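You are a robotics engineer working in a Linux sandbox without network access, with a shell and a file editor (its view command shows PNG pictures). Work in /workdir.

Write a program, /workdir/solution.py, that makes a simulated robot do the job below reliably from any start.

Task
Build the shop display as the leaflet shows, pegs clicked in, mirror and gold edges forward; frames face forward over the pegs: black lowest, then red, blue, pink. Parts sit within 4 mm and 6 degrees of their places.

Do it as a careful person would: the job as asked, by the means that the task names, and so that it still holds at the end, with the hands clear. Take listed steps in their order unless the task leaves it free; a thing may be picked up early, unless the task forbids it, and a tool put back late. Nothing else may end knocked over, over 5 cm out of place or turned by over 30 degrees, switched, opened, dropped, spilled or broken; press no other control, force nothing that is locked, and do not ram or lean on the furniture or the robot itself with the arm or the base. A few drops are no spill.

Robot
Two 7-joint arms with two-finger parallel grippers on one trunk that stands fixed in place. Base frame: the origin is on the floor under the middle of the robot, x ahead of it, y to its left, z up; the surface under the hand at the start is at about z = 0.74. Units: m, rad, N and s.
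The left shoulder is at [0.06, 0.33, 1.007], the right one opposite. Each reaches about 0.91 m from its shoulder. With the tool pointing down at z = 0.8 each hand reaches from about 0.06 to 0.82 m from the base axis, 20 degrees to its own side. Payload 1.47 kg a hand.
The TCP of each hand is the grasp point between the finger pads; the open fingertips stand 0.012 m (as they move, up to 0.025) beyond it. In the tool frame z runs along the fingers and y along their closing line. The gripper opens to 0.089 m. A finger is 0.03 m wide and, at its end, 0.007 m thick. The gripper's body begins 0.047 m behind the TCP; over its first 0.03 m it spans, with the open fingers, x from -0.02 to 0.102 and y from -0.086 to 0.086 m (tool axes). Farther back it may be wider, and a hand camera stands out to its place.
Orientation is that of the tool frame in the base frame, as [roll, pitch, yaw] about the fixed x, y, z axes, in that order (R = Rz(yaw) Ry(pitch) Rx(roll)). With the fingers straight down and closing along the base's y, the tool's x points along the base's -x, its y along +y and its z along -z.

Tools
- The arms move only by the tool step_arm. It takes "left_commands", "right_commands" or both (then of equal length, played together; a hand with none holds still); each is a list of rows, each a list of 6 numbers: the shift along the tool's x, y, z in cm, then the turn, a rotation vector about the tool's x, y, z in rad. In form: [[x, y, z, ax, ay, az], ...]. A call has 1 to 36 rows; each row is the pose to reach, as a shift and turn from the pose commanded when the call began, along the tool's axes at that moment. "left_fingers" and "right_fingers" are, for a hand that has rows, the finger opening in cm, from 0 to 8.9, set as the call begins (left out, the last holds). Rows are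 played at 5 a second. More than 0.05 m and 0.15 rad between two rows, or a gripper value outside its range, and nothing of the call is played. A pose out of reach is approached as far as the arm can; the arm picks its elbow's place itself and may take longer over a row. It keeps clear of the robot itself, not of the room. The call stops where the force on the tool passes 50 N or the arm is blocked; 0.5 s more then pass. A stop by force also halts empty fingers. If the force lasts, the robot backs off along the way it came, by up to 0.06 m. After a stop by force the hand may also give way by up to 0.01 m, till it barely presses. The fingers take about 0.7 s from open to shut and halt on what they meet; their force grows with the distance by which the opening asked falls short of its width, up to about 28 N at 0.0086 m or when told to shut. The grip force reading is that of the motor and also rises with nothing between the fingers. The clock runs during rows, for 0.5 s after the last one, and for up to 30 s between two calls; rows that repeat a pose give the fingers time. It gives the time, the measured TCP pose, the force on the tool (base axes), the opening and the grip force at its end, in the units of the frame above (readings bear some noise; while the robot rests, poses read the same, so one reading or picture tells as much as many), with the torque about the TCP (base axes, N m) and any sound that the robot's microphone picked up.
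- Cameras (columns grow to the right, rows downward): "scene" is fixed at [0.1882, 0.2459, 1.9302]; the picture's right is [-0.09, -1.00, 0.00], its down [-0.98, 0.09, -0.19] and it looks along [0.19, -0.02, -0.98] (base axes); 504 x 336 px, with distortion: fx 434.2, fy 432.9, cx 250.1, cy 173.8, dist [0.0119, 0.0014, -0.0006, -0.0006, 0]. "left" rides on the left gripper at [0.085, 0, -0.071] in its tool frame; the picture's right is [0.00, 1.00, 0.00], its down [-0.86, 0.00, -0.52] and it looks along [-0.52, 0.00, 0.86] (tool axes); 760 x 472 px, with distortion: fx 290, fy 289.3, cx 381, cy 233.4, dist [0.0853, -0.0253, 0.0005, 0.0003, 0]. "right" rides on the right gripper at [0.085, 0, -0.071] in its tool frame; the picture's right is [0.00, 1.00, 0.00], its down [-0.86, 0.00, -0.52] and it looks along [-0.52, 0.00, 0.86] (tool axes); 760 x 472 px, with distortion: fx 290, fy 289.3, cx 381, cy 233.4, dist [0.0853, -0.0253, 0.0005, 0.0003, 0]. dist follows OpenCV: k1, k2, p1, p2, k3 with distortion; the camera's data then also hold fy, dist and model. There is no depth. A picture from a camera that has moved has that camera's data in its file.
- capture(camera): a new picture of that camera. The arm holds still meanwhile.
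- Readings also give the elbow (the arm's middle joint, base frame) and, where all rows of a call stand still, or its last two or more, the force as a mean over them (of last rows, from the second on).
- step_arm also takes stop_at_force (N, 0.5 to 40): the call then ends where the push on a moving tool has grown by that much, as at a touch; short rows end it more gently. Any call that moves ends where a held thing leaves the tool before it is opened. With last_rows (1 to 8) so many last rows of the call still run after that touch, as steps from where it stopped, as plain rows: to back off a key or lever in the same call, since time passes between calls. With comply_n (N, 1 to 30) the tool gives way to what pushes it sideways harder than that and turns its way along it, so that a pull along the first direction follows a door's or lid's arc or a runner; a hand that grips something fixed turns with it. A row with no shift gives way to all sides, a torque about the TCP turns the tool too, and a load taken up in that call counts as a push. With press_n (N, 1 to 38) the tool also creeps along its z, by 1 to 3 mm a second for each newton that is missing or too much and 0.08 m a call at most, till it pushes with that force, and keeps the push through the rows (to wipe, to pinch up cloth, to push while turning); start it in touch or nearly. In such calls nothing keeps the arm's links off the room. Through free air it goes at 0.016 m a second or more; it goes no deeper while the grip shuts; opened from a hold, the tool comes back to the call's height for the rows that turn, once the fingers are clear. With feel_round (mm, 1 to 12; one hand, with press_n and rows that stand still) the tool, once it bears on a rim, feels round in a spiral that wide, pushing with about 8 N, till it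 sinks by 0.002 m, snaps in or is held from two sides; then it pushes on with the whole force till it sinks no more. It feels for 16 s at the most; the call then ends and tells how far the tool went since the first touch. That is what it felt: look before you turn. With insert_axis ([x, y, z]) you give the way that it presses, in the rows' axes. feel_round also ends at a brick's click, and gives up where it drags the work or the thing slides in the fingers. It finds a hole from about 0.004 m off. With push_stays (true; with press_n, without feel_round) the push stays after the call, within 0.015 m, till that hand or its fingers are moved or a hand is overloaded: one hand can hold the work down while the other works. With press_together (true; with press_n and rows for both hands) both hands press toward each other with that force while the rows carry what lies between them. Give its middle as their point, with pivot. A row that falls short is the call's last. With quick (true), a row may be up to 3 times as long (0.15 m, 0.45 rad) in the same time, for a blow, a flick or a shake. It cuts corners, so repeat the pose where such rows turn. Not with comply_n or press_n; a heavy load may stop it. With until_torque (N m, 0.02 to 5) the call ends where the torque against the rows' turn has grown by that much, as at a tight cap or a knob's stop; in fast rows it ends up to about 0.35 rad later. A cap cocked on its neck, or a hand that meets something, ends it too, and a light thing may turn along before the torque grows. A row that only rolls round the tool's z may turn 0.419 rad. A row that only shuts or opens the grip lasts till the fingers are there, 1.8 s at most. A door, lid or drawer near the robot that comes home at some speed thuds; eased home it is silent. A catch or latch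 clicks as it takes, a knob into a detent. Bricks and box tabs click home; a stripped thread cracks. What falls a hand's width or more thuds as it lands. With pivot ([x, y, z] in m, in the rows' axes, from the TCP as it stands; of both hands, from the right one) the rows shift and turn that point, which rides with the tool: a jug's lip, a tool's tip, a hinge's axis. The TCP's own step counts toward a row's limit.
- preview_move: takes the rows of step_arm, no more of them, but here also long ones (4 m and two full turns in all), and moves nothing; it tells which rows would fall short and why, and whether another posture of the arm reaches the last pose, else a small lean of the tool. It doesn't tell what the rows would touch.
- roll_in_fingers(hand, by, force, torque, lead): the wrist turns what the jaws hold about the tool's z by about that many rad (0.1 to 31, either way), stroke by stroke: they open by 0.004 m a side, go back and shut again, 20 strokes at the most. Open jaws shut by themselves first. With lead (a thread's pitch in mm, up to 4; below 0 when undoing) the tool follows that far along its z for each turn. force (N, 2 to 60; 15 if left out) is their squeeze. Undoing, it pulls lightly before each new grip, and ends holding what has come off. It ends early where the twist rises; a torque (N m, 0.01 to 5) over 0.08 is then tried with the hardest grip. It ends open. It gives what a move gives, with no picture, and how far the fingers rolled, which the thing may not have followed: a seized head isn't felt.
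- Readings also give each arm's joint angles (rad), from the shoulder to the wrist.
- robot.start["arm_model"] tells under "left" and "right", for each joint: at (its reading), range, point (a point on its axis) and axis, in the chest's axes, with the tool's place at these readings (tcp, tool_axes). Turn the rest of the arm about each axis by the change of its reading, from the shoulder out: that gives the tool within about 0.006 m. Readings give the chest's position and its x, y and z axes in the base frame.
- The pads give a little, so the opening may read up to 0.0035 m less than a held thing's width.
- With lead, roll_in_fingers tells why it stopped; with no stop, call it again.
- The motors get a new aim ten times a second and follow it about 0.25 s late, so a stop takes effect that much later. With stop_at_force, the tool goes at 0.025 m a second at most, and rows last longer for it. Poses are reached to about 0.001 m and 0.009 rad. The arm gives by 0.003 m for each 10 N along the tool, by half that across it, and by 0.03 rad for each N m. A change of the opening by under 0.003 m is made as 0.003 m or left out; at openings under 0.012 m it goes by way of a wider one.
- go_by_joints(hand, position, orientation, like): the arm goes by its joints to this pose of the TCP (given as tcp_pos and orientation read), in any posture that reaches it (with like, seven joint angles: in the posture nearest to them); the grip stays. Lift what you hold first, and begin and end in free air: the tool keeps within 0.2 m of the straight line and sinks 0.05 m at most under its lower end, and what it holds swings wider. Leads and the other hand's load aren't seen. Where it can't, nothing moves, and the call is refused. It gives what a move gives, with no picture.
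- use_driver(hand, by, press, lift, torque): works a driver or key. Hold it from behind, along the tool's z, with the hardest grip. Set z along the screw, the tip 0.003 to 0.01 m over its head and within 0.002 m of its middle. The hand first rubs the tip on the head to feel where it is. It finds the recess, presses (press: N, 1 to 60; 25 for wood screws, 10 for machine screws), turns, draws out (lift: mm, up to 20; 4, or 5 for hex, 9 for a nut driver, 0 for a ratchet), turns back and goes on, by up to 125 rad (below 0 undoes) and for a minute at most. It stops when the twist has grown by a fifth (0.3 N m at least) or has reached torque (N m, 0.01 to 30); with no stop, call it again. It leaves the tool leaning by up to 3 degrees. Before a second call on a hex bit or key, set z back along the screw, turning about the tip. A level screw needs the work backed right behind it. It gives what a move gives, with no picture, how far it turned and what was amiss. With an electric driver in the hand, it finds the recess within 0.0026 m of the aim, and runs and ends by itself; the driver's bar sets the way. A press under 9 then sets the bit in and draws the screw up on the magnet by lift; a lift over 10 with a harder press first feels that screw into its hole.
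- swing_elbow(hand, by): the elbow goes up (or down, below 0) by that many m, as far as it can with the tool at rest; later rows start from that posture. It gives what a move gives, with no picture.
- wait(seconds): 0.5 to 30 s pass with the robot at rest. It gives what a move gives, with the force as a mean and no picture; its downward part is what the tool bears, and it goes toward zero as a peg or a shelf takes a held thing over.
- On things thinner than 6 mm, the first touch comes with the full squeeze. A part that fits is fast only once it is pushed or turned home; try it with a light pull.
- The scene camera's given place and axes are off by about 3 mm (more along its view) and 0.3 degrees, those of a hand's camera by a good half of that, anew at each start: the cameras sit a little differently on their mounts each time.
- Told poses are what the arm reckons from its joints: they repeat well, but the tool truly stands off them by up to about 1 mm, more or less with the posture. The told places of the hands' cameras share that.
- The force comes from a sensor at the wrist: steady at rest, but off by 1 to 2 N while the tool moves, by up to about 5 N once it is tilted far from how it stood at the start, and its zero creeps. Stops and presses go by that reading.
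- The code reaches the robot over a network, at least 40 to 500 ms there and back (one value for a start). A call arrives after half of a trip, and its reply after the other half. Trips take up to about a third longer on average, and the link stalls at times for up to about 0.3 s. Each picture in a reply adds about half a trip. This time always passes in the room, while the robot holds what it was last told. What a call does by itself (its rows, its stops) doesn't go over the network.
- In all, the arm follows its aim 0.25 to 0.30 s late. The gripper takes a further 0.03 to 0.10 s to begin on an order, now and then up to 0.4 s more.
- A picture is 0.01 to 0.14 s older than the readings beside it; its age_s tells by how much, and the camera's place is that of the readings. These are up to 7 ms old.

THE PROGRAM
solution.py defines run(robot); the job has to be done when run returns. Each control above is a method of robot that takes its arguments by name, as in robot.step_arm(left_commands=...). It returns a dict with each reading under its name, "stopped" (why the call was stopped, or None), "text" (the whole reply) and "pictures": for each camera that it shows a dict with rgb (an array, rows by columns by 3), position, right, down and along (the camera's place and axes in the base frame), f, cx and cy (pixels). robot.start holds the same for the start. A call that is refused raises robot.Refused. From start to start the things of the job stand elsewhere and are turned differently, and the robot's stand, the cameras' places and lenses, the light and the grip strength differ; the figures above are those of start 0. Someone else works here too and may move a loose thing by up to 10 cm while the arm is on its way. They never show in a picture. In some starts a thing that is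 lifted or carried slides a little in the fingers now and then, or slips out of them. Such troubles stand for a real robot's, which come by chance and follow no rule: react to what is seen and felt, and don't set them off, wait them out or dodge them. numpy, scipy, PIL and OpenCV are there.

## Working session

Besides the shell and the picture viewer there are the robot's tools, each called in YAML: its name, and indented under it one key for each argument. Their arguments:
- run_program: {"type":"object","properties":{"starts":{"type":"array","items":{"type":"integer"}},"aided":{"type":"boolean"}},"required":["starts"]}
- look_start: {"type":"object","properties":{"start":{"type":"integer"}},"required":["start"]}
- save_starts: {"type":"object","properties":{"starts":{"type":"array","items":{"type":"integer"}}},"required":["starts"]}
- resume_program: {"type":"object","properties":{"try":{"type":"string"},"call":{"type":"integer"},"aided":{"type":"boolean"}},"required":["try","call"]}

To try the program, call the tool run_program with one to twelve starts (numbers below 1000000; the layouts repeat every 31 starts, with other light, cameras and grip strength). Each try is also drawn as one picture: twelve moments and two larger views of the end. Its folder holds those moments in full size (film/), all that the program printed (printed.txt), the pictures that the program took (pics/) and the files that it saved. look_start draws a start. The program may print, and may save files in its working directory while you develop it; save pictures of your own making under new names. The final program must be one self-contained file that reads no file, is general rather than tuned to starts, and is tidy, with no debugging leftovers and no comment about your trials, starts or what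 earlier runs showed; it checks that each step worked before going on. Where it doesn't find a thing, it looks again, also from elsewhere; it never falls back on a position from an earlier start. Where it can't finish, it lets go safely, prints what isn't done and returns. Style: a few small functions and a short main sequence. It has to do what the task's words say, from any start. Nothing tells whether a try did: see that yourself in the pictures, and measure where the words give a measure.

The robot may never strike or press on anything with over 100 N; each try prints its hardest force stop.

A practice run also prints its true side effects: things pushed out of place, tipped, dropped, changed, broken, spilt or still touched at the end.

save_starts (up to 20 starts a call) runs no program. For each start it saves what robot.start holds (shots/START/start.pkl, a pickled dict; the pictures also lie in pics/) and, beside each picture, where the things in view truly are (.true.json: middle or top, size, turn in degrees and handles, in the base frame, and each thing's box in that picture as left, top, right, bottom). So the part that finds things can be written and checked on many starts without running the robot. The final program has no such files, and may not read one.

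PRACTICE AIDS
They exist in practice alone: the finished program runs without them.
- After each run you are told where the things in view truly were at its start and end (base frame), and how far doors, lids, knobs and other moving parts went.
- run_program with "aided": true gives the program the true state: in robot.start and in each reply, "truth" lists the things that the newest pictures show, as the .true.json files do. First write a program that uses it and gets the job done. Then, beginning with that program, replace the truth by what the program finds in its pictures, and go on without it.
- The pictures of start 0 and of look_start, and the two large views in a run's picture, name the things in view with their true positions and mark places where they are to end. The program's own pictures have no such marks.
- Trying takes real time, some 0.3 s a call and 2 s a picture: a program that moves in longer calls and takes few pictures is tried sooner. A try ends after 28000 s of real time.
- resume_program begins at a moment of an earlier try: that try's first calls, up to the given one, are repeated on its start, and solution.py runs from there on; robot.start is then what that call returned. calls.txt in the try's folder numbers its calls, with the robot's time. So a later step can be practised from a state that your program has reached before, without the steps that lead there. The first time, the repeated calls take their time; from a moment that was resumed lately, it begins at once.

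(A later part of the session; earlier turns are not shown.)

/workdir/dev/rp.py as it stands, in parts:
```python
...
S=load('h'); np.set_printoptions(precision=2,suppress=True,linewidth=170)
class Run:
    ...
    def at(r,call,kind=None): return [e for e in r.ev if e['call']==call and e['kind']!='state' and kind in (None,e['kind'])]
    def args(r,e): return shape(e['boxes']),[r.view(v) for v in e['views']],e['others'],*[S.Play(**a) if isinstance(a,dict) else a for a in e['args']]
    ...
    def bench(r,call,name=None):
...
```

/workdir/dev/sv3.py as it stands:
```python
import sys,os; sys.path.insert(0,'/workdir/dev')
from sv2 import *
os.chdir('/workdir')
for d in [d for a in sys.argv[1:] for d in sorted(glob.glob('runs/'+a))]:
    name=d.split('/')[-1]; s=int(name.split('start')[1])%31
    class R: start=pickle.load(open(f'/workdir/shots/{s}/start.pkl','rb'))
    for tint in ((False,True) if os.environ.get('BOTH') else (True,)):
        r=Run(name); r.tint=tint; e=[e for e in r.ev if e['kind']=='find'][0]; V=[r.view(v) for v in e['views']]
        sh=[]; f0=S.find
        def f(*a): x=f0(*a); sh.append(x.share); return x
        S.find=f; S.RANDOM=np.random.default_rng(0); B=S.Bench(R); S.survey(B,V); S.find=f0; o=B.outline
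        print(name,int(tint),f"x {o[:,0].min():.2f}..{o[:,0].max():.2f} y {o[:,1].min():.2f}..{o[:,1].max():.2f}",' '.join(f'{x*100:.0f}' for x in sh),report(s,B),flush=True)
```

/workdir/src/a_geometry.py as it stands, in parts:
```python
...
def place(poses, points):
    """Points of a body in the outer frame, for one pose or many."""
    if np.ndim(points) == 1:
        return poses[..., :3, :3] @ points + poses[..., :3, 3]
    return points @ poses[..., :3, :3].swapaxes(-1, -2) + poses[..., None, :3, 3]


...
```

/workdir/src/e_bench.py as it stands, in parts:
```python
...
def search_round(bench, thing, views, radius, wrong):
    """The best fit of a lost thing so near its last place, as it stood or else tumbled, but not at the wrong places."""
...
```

```bash
cd /workdir; cat src/d_parts.py; cat src/h_run.py
```

```text
# ---------------------------------------------------------------- how each part is held and where it goes

GRASP = np.dtype([('tool', float, (4, 4)), ('entry', float, (4, 4)), ('at', float, 3), ('width', float), ('opening', float),
                  ('cost', float), ('taking', BOX, 15), ('leaving', BOX, 15), ('made_up', bool)])
RELEASE = 7 * MM


def swept_hand(width, opening):
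    """The room that the gripper needs to go from one opening to the other."""
    hand = joined([gripper(opening), gripper(width)[:2]])
    hand['half'][6:-2] += 2 * MM
    return hand


def pinches(at, across, down, width, depth, cost=0, tilts=(0, 22, -22, 45, -45, 62, -62), lean=(0, 0, 0), spare=12, aside=0):
    """Grasps about a point of a part (mm, degrees): the pads close across it and reach so deep beyond it.

    Each tilt turns the tool about its closing line. With a lean, the fingers come round the part askew, and
    the part turns to them as they close. They open so much wider than the part, and stand so far aside along it.
    """
    at, width, depth, opening = np.multiply(at, MM), width * MM, depth * MM, min(width + spare, 88) * MM
    grasps = []
    for tilt, side in itertools.product(np.radians(tilts), (1, -1)):
        sin, cos, back = abs(math.sin(tilt)) + 1e-9, math.cos(tilt), np.cross(across, down) * (1 if tilt >= 0 else -1)
        along, edge = cos * down - sin * back, cos * back + sin * down
        corner = at + depth * down + back * (min(depth * cos / sin, 0.03 * cos) - min(depth * sin / cos, 0.03 * sin)) / 2
        corner += aside * MM * np.cross(across, down)
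        tool = pose_of(np.cross(side * across, along), side * across, along, corner - 0.015 * edge - tip_of(width) * along)
        entry = turn_about(at, np.radians(lean)) @ tool
        grasps.append((tool, entry, at, width, opening, cost + tilt ** 2 + length(np.radians(lean)) * 5,
                       moved(swept_hand(width, opening), entry), moved(swept_hand(width, width + RELEASE), tool), False))
    return np.array(grasps, GRASP)


def panel_grasps():
    faces = [pinches(at, X, -Z, 5, depth, cost) for at, depth, cost in (
        ((0, 20, 78), 22, 0), ((0, 20, 80), 12, 0.5), ((0, 64, 100), 20, 1), ((0, -14, 54), 14, 1.5))]
    edges = [pinches(at, across, way * X, width, 1.3, cost, (0, 25, -25, 45, -45)) for way in (1, -1)
             for at, across, width, cost in (((0, -36, 33.5), Z, 67, 1), ((0, 100, 140), Y, 22, 4), ((0, -86, 19.5), Z, 39, 5))]
    return faces + edges


def shelf_grasps():
    deep = [pinches((x, 0, 2.5), Y, way * Z, 48, 9, abs(x) / 50, spare=14) for way in (1, -1) for x in (0, 28, -28, 68, -68)]
    flat = [pinches((x, 0, 2.5), Y, way * Z, 48, 1.3, 2 + abs(x) / 50, (0, 25, -25, 45, -45)) for way in (1, -1) for x in (0, 45, -45)]
    leaning = [pinches((0, 0, 2.5), Y, way * Z, 48, 6, 0.5, (0, 22, -22), (lean, 0, 0), 16) for way in (1, -1) for lean in (10, -10)]
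    faces = [pinches((x, -14 * way, 2.5), Z, way * Y, 5, 10, 3, (0, 45, -45)) for way in (1, -1) for x in (0, 55, -55)]
    return deep + flat + leaning + faces


def peg_grasps():
    sides = (X, Y, unit(X + Y), unit(X - Y))
    upright = [pinches((0, 0, 15), across, -Z, 13, depth, cost, (0,)) for across in sides for depth, cost in ((7.5, 0), (5.5, 1))]
    by_stem = [pinches((0, 0, -6.4), X, -Y, 13, 5.2, 0, (0,)), *(pinches((0, 0, 5), across, Z, 13, 3.6, 1, (0,)) for across in sides)]
    lying = [pinches((0, 0, 11), across, -Y, width, 5.2, cost, (0, 25, -25, 45, -45, 60, -60), (0, lean, 0), 16)
             for across, width, cost in ((X, 13, 0), (Z, 21, 1)) for lean in (0, 22, -22)]
    askew = [(X, 13, lean, 16 + abs(lean) / 8) for lean in range(-60, 61, 12)] + [(Z, 21, lean, 14) for lean in (0, 11, -11, 22, -22)]
    in_a_gap = [pinches((0, 0, 11), across, -Y, width, 5.2, 2 + abs(aside) / 10, (0, 14, -14, 26, -26), (0, lean, 0), spare, aside)
                for across, width, lean, spare in askew for aside in (0, 4, -4, 8, -8)]
    return upright + by_stem + lying + in_a_gap


def mirror_grasps():
    faces = [pinches((x, 0, 88), Y, -Z, 4, 14, abs(x) / 60) for x in (0, 40, -40)]
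    ends = [pinches((72 * way, 0, 70), Y, -way * X, 4, 12, 2, (0, 22, -22, 40, -40)) for way in (1, -1)]
    rim = [(x, z, down) for x in (0, 40, -40, 72, -72) for z, down in ((93, -Z), (7, Z))]
    rim += [(83 * way, z, -way * X) for way in (1, -1) for z in (18, 50, 82)]
    shallow = [pinches((x, 0, z), Y, down, 4, 9, 4) for x, z, down in rim]
    tab = [pinches((0, -way, 117), X, way * Y, 60, depth, 6 - depth, (0,)) for way in (1, -1) for depth in (4, 2.1, 1.4, 0.7)]
    far = [pinches((0, -2 * way, 108.4), X, way * Y, 60, 3, 7, (25, -25, 40, -40)) for way in (1, -1)]
    return faces + ends + shallow + tab + far


def sign_grasps(long, thick, high):
    faces = [pinches((x * long, 0, high - below), Y, -Z, thick, depth, abs(x) + cost)
             for x in (0, 0.3, -0.3) for below, depth, cost in ((10, high - 24, 0), (4, 3, 1.5))]
    leaning = [pinches((x * long, 0, high - 12), Y, -Z, thick, 8, abs(x), (0, 30, -30), (lean, 0, 0), 14 + 0.35 * abs(lean))
               for x in (0, 0.3, -0.3) for lean in (25, -25, 45, -45) if thick > 10]
    edges = [pinches((x * long, 0, high / 2), Z, way * Y, high, thick / 2 - 1.2, 1 + abs(x), (0, 25, -25, 45, -45))
             for x in (0, 0.3, -0.3) for way in (1, -1)]
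    return faces + leaning + edges + [pinches((0.3 * way * long, 0, 8), Y, Z, thick, 6, 2, (0, 45, -45)) for way in (1, -1)]


def unyielding(grasps):
    """The same leaning grasps for a part that stays askew between the pads."""
    grasps['tool'], grasps['leaving'] = grasps['entry'], grasps['taking']
    return grasps


def frame_grasps():
    top = [pinches((x, y, 30), Y, -Z, width, depth, cost, spare=10)
           for x, y, width, depth, cost in ((32, 5.5, 19, 16, 0.3), (0, 7, 24, 8, 1), (-36, 9.5, 28, 14, 1))]
    end = [pinches((x, 4, 24), Y, -Z, width, 10, cost, tilts, spare=11)
           for x, width, cost, tilts in ((54, 15.5, -1, (-35, -50, -65)), (64, 13.5, -0.5, (-62, -68, -75)))]
    leaning = [pinches((x, y, 28), Y, -Z, width, 8, 1, (0, 30, -30), (lean, 0, 0), 12 + 0.35 * abs(lean))
               for x, y, width in ((36, 5, 18), (-36, 9.5, 28)) for lean in (25, -25, 45, -45)]
    leaning += [pinches((x, -2.5, 23.3), Z, Y, 45.7, 4, 2, (0, 25, -25, 45, -45), (20, 0, 0)) for x in (34.4, -34.4)]
    flat = [pinches((x, y, 23.3), Z, way * Y, 45.7, depth, 2, (0, 25, -25, 45, -45))
            for x in (34.4, -34.4) for way, y, depth in ((-1, -3, 0.6), (1, -2.5, 5))]
    foot = [pinches((x, -2, 5), Y, Z, 5, 6, 2, (0, 25, -25), (lean, 0, 0), 16) for x in (28, -28) for lean in (0, -25)]
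    return top + end + [unyielding(grasps) for grasps in leaning] + flat + foot


def varied(grasps, shape):
    """These grasps shifted, tilted and leant at random, as far as the open fingers still come round the part."""
    count, tip = len(grasps), 0.018 * Z
    slides, leans = (RANDOM.normal(size=(count, 6)) * RANDOM.random((count, 1)) * spread
                     for spread in ((0.1 * shape.size, 0, MM, 0, 0.3, 0), (0, 2 * MM, 0, 0.15, 0, 0.15)))
    slide, lean = (pose(tip + steps[:, :3], steps[:, 3:]) @ pose(-tip) for steps in (slides, leans))
    for name, boxes, motion in (('entry', 'taking', slide @ lean), ('tool', 'leaving', slide)):
        grasps[boxes]['pose'] = (grasps[name] @ motion @ inverse(grasps[name]))[:, None] @ grasps[boxes]['pose']
        grasps[name] = grasps[name] @ motion
    grasps['cost'], grasps['made_up'] = grasps['cost'] + 10 * length(leans[:, 3:]), True
    pads = np.array([box('black', 10, width / 2 / MM, tip_of(width) / MM - np.array([15, 2.5])) for width in grasps['width']])
    pads['pose'] = grasps['tool'][:, None] @ pads['pose']
    return grasps[(clearance(pads, shape.boxes) < 0) & (clearance(grasps['taking'][:, :-2], shape.boxes) > 1.5 * MM)]


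@dataclass(eq=False)
class Kind:
    """A sort of thing: its shape, how it can lie, how it is held, and how it goes into its seat."""
    name: str
    shape: Shape
    lies: tuple = ((0, 0, 0),)  # The turns (degrees) in which it rests on the bench; it is put aside in the first.
    twins: tuple = ((0, 0, 0),)  # The turns that leave it as it is.
    grasps: list = ()
    depth: float = 0  # How far it sinks into or over what takes it (mm).
    sidestep: float = 0  # How far in front of its seat it comes down (mm).
    drop: float = 0  # How far above its seat it is let go, for want of room for the fingers (mm).
    blank: tuple = ()  # Spans along x and z of a patch of its face that has print only when it is upside down (mm).
    push: float = 12  # The force to feel it home with; none for what is only set down.
    wobble: float = 0.008  # How much it may stand askew between the pads.

    def __post_init__(self):
        turns = pose(turn=np.radians(self.lies))
        self.resting = pose(np.outer(TABLE - place(turns, self.shape.corners)[..., 2].min(1), Z)) @ turns
        self.twins = np.array([turn_about(self.shape.centre, turn) for turn in np.radians(self.twins)])
        self.face = np.eye(3)[np.ptp(self.shape.corners, axis=0).argmin()]
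        self.hull = box('grey', *np.c_[self.shape.corners.min(0), self.shape.corners.max(0)] / MM)
        grasps = np.concatenate([np.zeros(0, GRASP), *self.grasps])
        self.grasps = grasps[clearance(grasps['taking'][:, :-2], self.shape.boxes) > 2 * MM] if len(grasps) else grasps

    def nearest_rest(self, where):
        return np.argmax(self.resting[:, 2, :3] @ where[2, :3])


FLAT, TWO_SIDED = ((90, 0, 0), (-90, 0, 0)), ((0, 0, 0), (0, 0, 180))
FRAME_LIES = [(turn, 0, 0) for turn in (0, 90, -75, -110, -147)]
KINDS = {kind.name: kind for kind in (
    Kind('plinth', PLINTH),
    Kind('side panel', PANEL, ((0, 90, 0), (0, -90, 0)), grasps=panel_grasps(), depth=12),
    Kind('shelf', SHELF, grasps=shelf_grasps(), depth=5, sidestep=4),
    Kind('peg', PEG, (FLAT[0], (180, 0, 0)), [(0, 0, turn) for turn in range(0, 360, 30)], peg_grasps(), depth=5, push=5),
    Kind('mirror', MIRROR, FLAT, grasps=mirror_grasps(), depth=34),
    Kind('header', HEADER, ((0, 0, 0), *FLAT), TWO_SIDED, sign_grasps(150, 12, 40), depth=12, blank=((-31, -25), (13, 27)), push=8),
    Kind('name plate', PLATE, FLAT, TWO_SIDED, sign_grasps(100, 4, 34), depth=6, drop=4, blank=((-38, 38), (12, 16)), push=8),
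    *(Kind(f'{paint} frame', shape, FRAME_LIES, grasps=frame_grasps(), depth=16, push=0, wobble=0.08)
      for paint, shape in FRAMES.items()))}


@dataclass(eq=False)
class Thing:
    kind: Kind
    pose: np.ndarray
    lost: bool = False
    fallen: bool = False
    missing: int = 0  # How many searches for it have failed in a row.

    def __post_init__(self):
        self.origin, self.shunned, self.remedies = self.pose, np.zeros((2, len(self.kind.grasps))), []

    def boxes(self):
        return moved(self.kind.shape.boxes, self.pose)

    def centre(self):
        return place(self.pose, self.kind.shape.centre)

    def on_rails(self):
        return self.kind.shape is SHELF and not self.fallen


@dataclass(eq=False)
class Seat:
    """A place in the display, in the plinth's frame, with the seats that bear it and the thing that is in it."""
    kind: Kind
    at: np.ndarray
    on: list
    thing: Thing = None
    clicked: bool = True

    def __post_init__(self):
        self.shunned = np.zeros((2, len(self.kind.grasps)))
        self.leeway = 1 if self.kind.push else 0.8  # The misfit that passes; it grows a little with each check.


def leaflet_seats():
    """The plinth's seat and then all others in the order of the leaflet."""
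    def seat(name, at, *on):
        return Seat(KINDS[name], pose(np.multiply(at, MM)), list(on))

    plinth = seat('plinth', (0, 0, 0))
    panels = [seat('side panel', (x, 9, 8), plinth) for x in (78, -78)]
    shelves = [seat('shelf', (0, 50 * k - 77, 42 + 28 * k), *panels) for k in range(4)]
    pegs = [seat('peg', (0, 50 * k - 88, 42 + 28 * k), shelves[k]) for k in range(4)]
    mirror = seat('mirror', (0, 109, 124), *panels)
    signs = [seat('header', (0, 109, 224), mirror), seat('name plate', (0, -116, 10), plinth)]
    frames = [seat(f'{paint} frame', (0, 50 * k - 86.3, 47 + 28 * k), shelves[k], pegs[k]) for k, paint in enumerate(FRAMES)]
    return [plinth, *panels, *shelves, *pegs, mirror, *signs, *frames]


# ---------------------------------------------------------------- the job

def spots_for(bench, arm):
    """Where a hand could put what it holds: back where it came from, on clear spots as it can rest, or else just as it is held."""
    thing, grasp, around = arm.held, np.zeros(1, GRASP), bench.boxes(arm.held)
    grasp['tool'], grasp['leaving'] = inverse(arm.grip), moved(swept_hand(arm.width, arm.width + RELEASE), inverse(arm.grip))
    if thing.origin is not None and np.isfinite(hold_costs([arm], thing.origin[None], grasp, False, around)):
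        yield thing.origin
    for resting in (*thing.kind.resting, lowered(thing)):
        fall = np.clip(TABLE + MM - corners(moved(grasp['leaving'][0], resting))[..., 2].min(), 0, 0.012)
        spots = free_spots(bench, thing, raised(resting, fall), around, 200)
        if len(spots):
            awkward = 10 * length(spots[:, :2, 3] - (0.45, 0)) - 50 * clearance(moved(thing.kind.hull, spots), around, 0.07)
            points = place(spots, thing.kind.shape.corners)
            awkward += 100 * np.maximum(0, 0.05 + points[..., 2] - TABLE - within(bench.outline, points)).max(1)
            yield from (spots[spot] for spot, in cheapest(hold_costs([arm], spots, grasp, False, around).ravel() + awkward, 3))


def empty_hands(bench):
    """Puts down whatever the hands still hold, the lower one first; where there is no spot for it, straight below."""
    for arm in (arm for arm in sorted(bench.arms, key=lambda arm: arm.pose[2, 3]) if arm.held):
        for spot in itertools.islice(spots_for(bench, arm), 5):
            with contextlib.suppress(Trouble):
                put_down(bench, arm, spot)
            if not arm.held:
                break
        else:
            with contextlib.suppress(Trouble):
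                arm.held.lost = arm.held.fallen = True
                arm.creep([lowered(arm.held) @ inverse(arm.grip)], 0.005, 4)
                let_go(arm)


def attempt(step, bench, *arguments):
    """Runs a step. If it goes wrong, tells so and frees the hands."""
    try:
        step(bench, *arguments)
    except Trouble as trouble:
        print(trouble)
        empty_hands(bench)


def find_lost(bench, kind=None):
    """Seeks the plinth and the parts that have gone out of sight; after a failed search only those that are needed."""
    for thing in [bench.plinth, *bench.loose()]:
        if thing.lost and thing.missing < (4 if thing is bench.plinth or bench.loose(kind)[0] is thing else 1):
            attempt(seek, bench, thing)


def outlook(bench, thing):
    """The seat that a part will go to, the site of the display by then, and what will stand round the part."""
    seat = next(seat for seat in bench.seats if seat.kind is thing.kind and not seat.thing)
    site = bench.plinth.pose if bench.site is None else bench.site
    used = {each.kind for each in bench.seats[:bench.seats.index(seat)]} - {seat.kind}
    gone = [each.thing for each in bench.built()] + [each for each in bench.loose() if each.kind in used]
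    return seat, site, joined([bench.boxes(thing, *gone), display_before(bench, seat, site)])


def set_aside(bench, thing, keep_out):
    """Moves a part to a spot from where it can go to its seat later. Tells whether there is a way to."""
    seat, site, later = outlook(bench, thing)
    plan = plan_aside(bench, thing, pick_costs(bench, thing, bench.boxes(thing)), Seating(bench, seat, site, later), joined([later, keep_out]))
    if plan.first:
        pick(bench, thing, plan.first)
        put_down(bench, plan.first.arm, plan.spot)
    return bool(plan.first)


def put_in_the_clear(bench, thing, hold):
    pick(bench, thing, hold)
    thing.origin = None
    empty_hands(bench)
    thing.lost = True


def take_past(bench, thing, neighbour):
    """Has one hand hold a neighbour up while the other puts a part in the clear. Tells whether there is a way to."""
    costs = pick_costs(bench, neighbour, bench.boxes(neighbour))[..., None] + pick_costs(bench, thing, bench.boxes(thing, neighbour))[::-1, None]
    for hand, first, second in cheapest(costs, 1):
        pick(bench, neighbour, Hold(bench.arms[hand], neighbour.kind.grasps[first]))
        bench.park(bench.arms[hand])
        put_in_the_clear(bench, thing, Hold(bench.arms[1 - hand], thing.kind.grasps[second]))
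        return True
    return False


def blockers(bench, thing):
    """The smallest groups of neighbours without which the hands could get at a part."""
    neighbours = sorted(bench.loose(), key=lambda other: length(other.centre() - thing.centre()))[1:6]
    for count in range(3):
        groups = [group for group in itertools.combinations(neighbours, count) if np.isfinite(pick_costs(bench, thing, bench.boxes(thing, *group))).any()]
        if groups:
            return groups
    return []


def unblock(bench, thing):
    """Gets a neighbour out of the way that keeps the hands from a part. Tells whether there is a way to."""
    groups, keep_out = blockers(bench, thing), moved(box('grey', 70, 70, 70), pose(thing.centre()))
    return (any(set_aside(bench, other, keep_out) for other in dict.fromkeys(itertools.chain(*groups)))
            or any(take_past(bench, thing, *group) for group in groups if len(group) == 1))


def lift_out(bench, thing):
    """Takes a part by any grasp that fits where it lies, and puts it down in the clear. Tells whether there is a way to."""
    from_above = thing.kind.grasps[(thing.pose @ thing.kind.grasps['entry'])[:, 2, 2] < 0.1]
    grasps = varied(RANDOM.choice(from_above, 12000), thing.kind.shape)
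    for hand, _, grasp in cheapest(hold_costs(bench.arms, thing.pose[None], grasps, True, bench.boxes(thing)), 1):
        put_in_the_clear(bench, thing, Hold(bench.arms[hand], grasps[grasp]))
        return True
    return False


def dislodge(bench, thing):
    """Frees a part that no plan leads from, by the remedy that has been tried least."""
    for remedy in sorted((unblock, drag, lift_out) if thing.on_rails() else (unblock, lift_out, drag), key=thing.remedies.count):
        thing.remedies.append(remedy)
        if remedy(bench, thing):
            return
    thing.lost = True
    raise Trouble(f'the hands can not get at the {thing.kind.name}')


def make_room(bench):
    """Puts aside the parts that the display would run into on the way to its site, or would shut in as it grows."""
    way = joined([] if bench.site is None else [swept_plinth(bench, bench.site)])
    for thing in bench.loose():
        if not thing.lost and thing.kind.shape not in (PANEL, MIRROR):
            later = pick_costs(bench, thing, outlook(bench, thing)[2]).min()
            now = pick_costs(bench, thing, bench.boxes(thing)).min() if later > 4 else later
            if math.isinf(now) and math.isinf(later):
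                attempt(unblock, bench, thing)
            elif later > now + 4 or clearance(thing.boxes()[None], way)[0] < 0.012:
                attempt(set_aside, bench, thing, way)


def prepare(bench):
    """Makes room for the display and, once its side panels stand, draws it nearer if it is too far away."""
    for _ in range(7):
        find_lost(bench)
        bench.site, before = choose_site(bench), {thing: thing.pose for thing in [bench.plinth, *bench.loose()]}
        make_room(bench)
        if all(thing.pose is was and (thing.missing or not thing.lost) for thing, was in before.items()):
            if bench.site is None or not bench.seats[2].thing:
                return
            attempt(draw_display, bench)
    bench.site = None


def bring(bench, seat):
    """Takes a part to its seat, or a step nearer to it."""
    things = [thing for thing in bench.loose(seat.kind) if not thing.lost]
    if not things:
        return
    seating = Seating(bench, seat, bench.plinth.pose, bench.boxes(*things))
    plans = ((thing, best_plan(bench, thing, seating)) for thing in sorted(things, key=lambda thing: not thing.fallen))
    thing, plan = next(((thing, plan) for thing, plan in plans if plan.first or thing.fallen and len(thing.remedies) < 5), (things[0], Plan()))
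    if not plan.first:
        return dislodge(bench, thing)
    pick(bench, thing, plan.first)
    if plan.spot is not None:
        return put_down(bench, plan.first.arm, plan.spot)
    if plan.second:
        hand_over(bench, plan)
    hold = plan.second or plan.first
    clicks = hold.arm.clicks
    shun(bench, seat, hold)
    where = insert(bench, hold.arm, seat, plan.twin)
    if thing.kind.shape is PEG and (hold.arm.clicks > clicks or click_in(hold.arm, place(where, 21 * MM * Z))):
        return bench.enter(seat, thing)
    confirm(bench, seat, thing, [bench.look(hold.arm)])
    seat.clicked = thing.kind.shape is not PEG


def fill(bench, seat):
    """Gets a part of the right kind into a seat, in as many goes as that takes."""
    for _ in range(16):
        if not seat.thing and not any(arm.held for arm in bench.arms):
            find_lost(bench, seat.kind)
            attempt(bring, bench, seat)
    if not seat.thing:
        raise Trouble(f'no {seat.kind.name} could be put in its place')


def inspect(bench):
    """Looks the display over, and puts right those of its free parts that have been upset."""
    free = [seat for seat in bench.seats if not any(seat in other.on for other in bench.seats)]
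    views = look_round(bench, place(bench.plinth.pose, np.array([seat.at[:3, 3] for seat in free])), 0.3, 3)
    for seat in free:
        attempt(confirm, bench, seat, seat.thing, views)
    for seat in free:
        fill(bench, seat)


def build(bench):
    views = overview(bench)
    survey(bench, views)
    if any(thing.lost for thing in bench.things):
        survey(bench, views + overview(bench))
    for seat in bench.seats[1:]:
        if seat in bench.seats[1:4:2]:
            prepare(bench)
        fill(bench, seat)
    inspect(bench)


def run(robot):
    cv2.setNumThreads(1)
    bench = Bench(robot)
    attempt(build, bench)
    for arm in bench.arms:
        attempt(Bench.park, bench, arm)
    missing = [seat.kind.name for seat in bench.seats if not (seat.thing and seat.clicked)]
    print('not done: ' + ', '.join(missing) if missing else 'the display is built')
```

```bash
cd /workdir; cat > dev/t180.py <<'EOF'
from rp import *
r=Run('035_180'); B=r.bench(373,'seek'); t=[t for t in B.things if t.kind.name=='black frame'][0]
truth=np.array([479,258,803])/1000
for call in (377,406,418):
    es=[e for e in r.at(call) if e['kind'] in('fit','find')]
    views=r.args(es[0])[1]; out=''
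    for k in range(3):
        t0=time.time(); f=S.search_round(B,t,views,0.16 if call==377 else 0.3,[]); c=S.place(f.pose,np.array([0,2.5,23.3])/1000)
        out+=f' {f.share:.2f}/{np.linalg.norm(c-truth)*1000:.0f} ({time.time()-t0:.0f}s)'
    print(call,len(views),out,flush=True)
EOF
(OMP_NUM_THREADS=1 timeout 500 python dev/t180.py > /tmp/t180.txt 2>&1 &) ; OMP_NUM_THREADS=1 timeout 400 python dev/sr.py '03[1245]_*' black; cat /tmp/t180.txt
```

```text
031_64 441 black frame  0.57/9000 0.41/9000 0.41/9000 4.0s
031_69 471 black frame  0.30/3 0.31/12 0.50/2 4.1s
031_69 516 black frame  0.61/1 0.61/1 0.61/1 4.0s
031_76 682 black frame  0.43/3 0.47/1 0.54/2 3.9s
031_76 701 black frame  0.48/2 0.48/2 0.48/2 3.2s
031_88 487 black frame  0.34/29 0.37/23 0.36/21 4.6s
034_140 452 black frame  0.56/9000 0.58/9000 0.53/9000 3.0s
035_180 377 black frame  0.54/9000 0.54/9000 0.26/9000 5.0s
377 2  0.26/173 (5s) 0.25/168 (5s) 0.34/21 (5s)
406 8  0.21/198 (8s) 0.25/16 (8s) 0.48/2 (8s)
418 2  0.59/52 (5s) 0.37/26 (4s) 0.43/36 (4s)
```

```bash
cd /workdir; (OMP_NUM_THREADS=1 timeout 560 python dev/sv3.py '035_*' > /tmp/sv3.txt 2>&1 &); cat src/a_geometry.py
```

```text
"""Builds the shop display of the leaflet from the parts on the bench.

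Every part, rack and gripper is a set of painted boxes. The same boxes serve to find a part in the
pictures, to measure its pose, and to keep the arms clear. Poses are 4 x 4 matrices; shapes are in mm.
"""
import contextlib
import functools
import itertools
import math
from dataclasses import dataclass, field, replace

import cv2
import numpy as np
from scipy.linalg import block_diag
from scipy.spatial.transform import Rotation

MM = 0.001
TABLE = 0.74
X, Y, Z = np.eye(3)
RANDOM = np.random.default_rng(0)


# ---------------------------------------------------------------- poses and boxes

def pose(at=(0, 0, 0), turn=(0, 0, 0)):
    at, turn = np.broadcast_arrays(np.array(at, float), np.array(turn, float))
    result = np.zeros(at.shape[:-1] + (4, 4))
    result[..., :3, :3] = Rotation.from_rotvec(turn.reshape(-1, 3).copy()).as_matrix().reshape(at.shape + (3,))
    result[..., :3, 3], result[..., 3, 3] = at, 1
    return result


def pose_of(x, y, z, at):
    result = np.eye(4)
    result[:3] = np.transpose([x, y, z, at])
    return result


def turn_about(point, turn):
    return pose(point) @ pose(turn=turn) @ pose(-np.asarray(point))


def turn_of(poses):
    return Rotation.from_matrix(poses[..., :3, :3]).as_rotvec()


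def place(poses, points):
    """Points of a body in the outer frame, for one pose or many."""
    if np.ndim(points) == 1:
        return poses[..., :3, :3] @ points + poses[..., :3, 3]
    return points @ poses[..., :3, :3].swapaxes(-1, -2) + poses[..., None, :3, 3]


def length(vectors):
    return np.linalg.norm(vectors, axis=-1)


def unit(vectors):
    return vectors / (length(vectors)[..., None] + 1e-12)


inverse = np.linalg.inv
BOX = np.dtype([('pose', float, (4, 4)), ('half', float, 3), ('paint', 'U8')])
SIGNS = np.array(list(itertools.product((-1, 1), repeat=3)))


def box(paint, *spans):
    """A box from its spans along x, y and z; a single number stands for a span about zero."""
    ends = np.array([span if np.ndim(span) else (-span, span) for span in spans]) * MM
    return np.array([(pose(ends.mean(1)), np.ptp(ends, axis=1) / 2, paint)], BOX)


def wire(paint, points, deep, wide):
    """Bars from point to point, so deep along y and so wide across."""
    bars = []
    for a, b in zip(np.array(points[:-1]), np.array(points[1:])):
        along = unit(b - a)
        across = unit(np.cross(along, Y))
        bars.append((pose_of(along, np.cross(across, along), across, (a + b) / 2 * MM),
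                     np.array([length(b - a), deep, wide]) / 2 * MM, paint))
    return np.array(bars, BOX)


def cylinder(paint, radius, span, sides=8):
    half = math.pi / sides
    slab = box(paint, radius * math.cos(half), radius * math.sin(half), span)
    return moved(slab, pose(turn=np.outer(np.arange(sides // 2) * 2 * half, Z))).ravel()


def moved(boxes, poses):
    placed = poses[..., None, :, :] @ boxes['pose']
    result = np.broadcast_to(boxes, placed.shape[:-2]).copy()
    result['pose'] = placed
    return result


def joined(groups):
    return np.concatenate([np.zeros(0, BOX), *groups])


def corners(boxes):
    return place(boxes['pose'], SIGNS * boxes['half'][..., None, :])


def cast(origin, rays, boxes):
    """For each ray: how far along it the first box is met, which box that is, and its normal there."""
    axes, half = boxes['pose'][:, :3, :3], boxes['half'].T[..., None].astype('f4')
    start = np.einsum('mi,mij->jm', origin - boxes['pose'][:, :3, 3], axes)[..., None].astype('f4')
    ways = (axes.transpose(2, 0, 1) @ rays.T + 1e-9).astype('f4')
    middle, spread = -start / ways, half / np.abs(ways)
    enters, leaves = middle - spread, (middle + spread).min(0)
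    enter = enters.max(0)
    enter[(enter > leaves) | (enter < 0)] = np.inf
    first, each = enter.argmin(0), np.arange(len(rays))
    normals = axes[first, :, enters[:, first, each].argmax(0)]
    return enter[first, each], first, -normals * np.sign((normals * rays).sum(1))[:, None]


def separation(a, b):
    """For pairs of boxes: the widest gap between them along any of their axes, or across two of them."""
    u, v = (np.ascontiguousarray(boxes['pose'][:, :3].transpose(2, 1, 0), 'f4') for boxes in (a, b))
    crossed = np.cross(u[:3, None], v[None, :3], axis=2).reshape(9, 3, -1)
    lines = np.concatenate([u[:3], v[:3], crossed])
    spans = np.concatenate([u[:3] * a['half'].T[:, None], v[:3] * b['half'].T[:, None], u[3:] - v[3:]], dtype='f4')
    along, sizes = np.abs(np.einsum('lin,sin->sln', lines, spans)), np.linalg.norm(lines, axis=1)
    return ((along[6] - along[:6].sum(0) - 1e-7) / (sizes + 1e-6)).max(0)


def clearance(bodies, obstacles, enough=0.03):
    """For each row of boxes, its gap to the obstacles (below zero where they overlap)."""
    flat, gaps = bodies.ravel(), np.full(bodies.size, float(enough))
    points, radii = flat['pose'][:, :, 3].T.astype('f4', order='C'), length(flat['half']).astype('f4')
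    near = [np.flatnonzero((np.abs(to_local @ points) - half).max(0) < radii + enough) for to_local, half in
            zip(inverse(obstacles['pose'])[:, :3].astype('f4'), obstacles['half'][..., None].astype('f4'))]
    own, other = np.concatenate([np.zeros(0, int), *near]), np.repeat(np.arange(len(near)), [len(each) for each in near])
    for first in range(0, len(own), 2000):
        pairs = slice(first, first + 2000)
        np.minimum.at(gaps, own[pairs], separation(flat[own[pairs]], obstacles[other[pairs]]))
    return gaps.reshape(bodies.shape).min(-1)


class Shape:
    """Boxes, with points along their edges that the pictures are compared with."""

    def __init__(self, *groups):
        self.boxes = joined(groups)
        self.corners = corners(self.boxes).reshape(-1, 3)
        self.centre = (self.corners.min(0) + self.corners.max(0)) / 2
        self.size = length(np.ptp(self.corners, axis=0))
        edges = []
        for frame, half, paint in self.boxes:
            for axis in np.flatnonzero(half > 1.9 * MM):
                count = math.ceil(math.sqrt(half[axis] / self.size * 250))
                along = np.outer((np.arange(count) + 0.5) / count * 2 - 1, frame[:3, axis] * half[axis])
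                for signs in SIGNS[SIGNS[:, axis] > 0] * (np.arange(3) != axis):
                    inward = -frame[:3, :3] @ (signs * np.minimum(half, self.size / 30))
                    edges += [(point, frame[:3, axis], frame[:3, :3] @ signs, inward, paint)
                              for point in place(frame, signs * half) + along]
        edges = np.array(edges, [(name, float, 3) for name in ('at', 'along', 'out', 'in')] + [('paint', 'U8')])
        local = place(inverse(self.boxes['pose']), edges['at'] + 0.2 * MM * edges['out'])
        self.edges = RANDOM.permutation(edges[~(np.abs(local) < self.boxes['half'][:, None]).all(2).any(0)])


# ---------------------------------------------------------------- the parts
# Axes as in the finished display: x to the viewer's right, y to the back, z up, from the middle of the foot.

def side_panel():
    treads = [box('navy', 2.5, (50 * k - 111, 50 * k - 61), (0, 34 + 28 * k)) for k in range(4)]
    tabs = [box('navy', 2.5, (50 * k - 96, 50 * k - 76), (34 + 28 * k, 39 + 28 * k)) for k in range(4)]
    prongs = [box('navy', 2.5, span, (116, 150)) for span in ((89, 97.5), (102.5, 111))]
    return Shape(*treads, *tabs, box('navy', 2.5, (89, 111), (0, 116)), *prongs)


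def spectacles(paint):
    angles = np.linspace(0, 2 * math.pi, 13)
    rim = np.c_[34.4 + 25.1 * np.cos(angles), -1.4 + 1.9 * np.cos(angles), 23.3 + 21.6 * np.sin(angles)]
    front = ((rim, 2.5), ([(0, -4.2, 34.8), (10, -3.1, 32.1)], 2.9), ([(57, 0.4, 31.4), (68, 3.6, 31.4)], 4.3))
    inner = [(-66, 6.2, 32.4), (15.9, 6.4, 32.3), (32, 6.6, 25.3), (55.7, 6.4, 2)]
    outer = [(66, 6.2, 32.4), (-15.7, 17.8, 32.3), (-31, 20.1, 25.3), (-54.6, 23.3, 2)]
    return Shape(*(wire(paint, np.multiply(points, (side, 1, 1)), 3.6, wide) for side in (-1, 1) for points, wide in front),
                 wire(paint, inner, 2, 3.8), wire(paint, outer, 2, 3.8))


PLINTH = Shape(box('wood', 98, 128, (0, 17.5)), box('shade', 50.3, (-118.3, -113.7), (17.5, 17.6)),
               *(box('shade', (x - 2.8, x + 2.8), (-102.3, 120.3), (17.5, 17.6)) for x in (-78, 78)),
               *(box('wood', span, 128, (17.5, 20)) for span in ((-98, -90), (90, 98))),
               *(box('wood', 98, span, (17.5, 20)) for span in ((-128, -124), (124, 128))))
PANEL = side_panel()
SHELF = Shape(box('white', 90, (-20, 24), (0, 5)), box('gold', 90, (-24, -20), (0, 5)),
              box('shade', 2.7, (-13.7, -8.3), (-0.1, 5.1)),
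              *(box('shade', (x - 2.9, x + 2.9), 10.4, (-0.1, 5.1)) for x in (-78, 78)))
PEG = Shape(cylinder('gold', 3, (0, 5)), cylinder('gold', 6.5, (5, 17), 12), cylinder('gold', 5, (16.8, 20.8)))
MIRROR = Shape(box('white', 90, 2, (0, 100)), box('white', 30, 2, (100, 112)), box('glass', 71, (-2.1, -2), (16, 94)))
HEADER = Shape(box('teal', 75, 6, (0, 40)))
PLATE = Shape(box('red', 50, 2, (0, 34)))
FRAMES = {paint: spectacles(paint) for paint in ('black', 'red', 'blue', 'pink')}

TOP = box('table', (-300, 1500), 1500, (0, TABLE / MM))
RAILS = Shape(*(box('grey', (x - 6, x + 6), 150, (0, 12)) for x in (-50, 50)))
PANEL_RACK = Shape(box('grey', 37, 120, (0, 17)), *(box('groove', (x - 4, x + 4), 113, (16.9, 17)) for x in (-24, 24)))
MIRROR_RACK = Shape(box('grey', (-200, 100), (-87, 13), (0, 17)),
                    *(box('groove', long, span, (16.9, 17)) for long, span in ((92, 3.5), (77, (-43.5, -28.5)), (52, (-75.5, -68.5)))))
DISH = Shape(box('purple', 25, 25, (0, 15)))
CARTON = Shape(box('card', 80, 55, (0, 90)))
LEAFLET = Shape(moved(box('white', 212, (0, 4), (0, 300)), pose(turn=-0.496 * X)))


def tip_of(opening):
    """How far the fingertips stand beyond the TCP."""
    return -0.0305 + math.sqrt(0.055 ** 2 - (opening / 2 - 0.009) ** 2)


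def fingers(opening, pieces=((14.8, 7.5, 17.5, 0), (14.8, 8.5, 38, 17.5))):
    """Pairs of boxes, each so wide, so thick from the pad outward, and from so far to so far behind the tip."""
    tip, pad = tip_of(opening) / MM, opening / 2 / MM
    return joined(box('black', wide, sorted((side * pad, side * (pad + thick))), (tip - far, tip - near))
                  for wide, thick, far, near in pieces for side in (-1, 1))


def gripper(opening):
    """Fingers, knuckles, body and camera in the tool frame."""
    knuckles = (7.5, 55 - 0.11 * opening / MM, 107, 62)
    return joined([fingers(opening, ((14.8, 7.5, 38, 0), (10, 15, 38, 12), (15, 23, 54, 38), (15, 33, 72, 54), knuckles)),
                   box('white', (-22, 28), 52, (-85, -47)), box('white', (-55, 38), 50, (-160, -85)),
                   box('black', (28, 105), 17, (-110, -58))])
```

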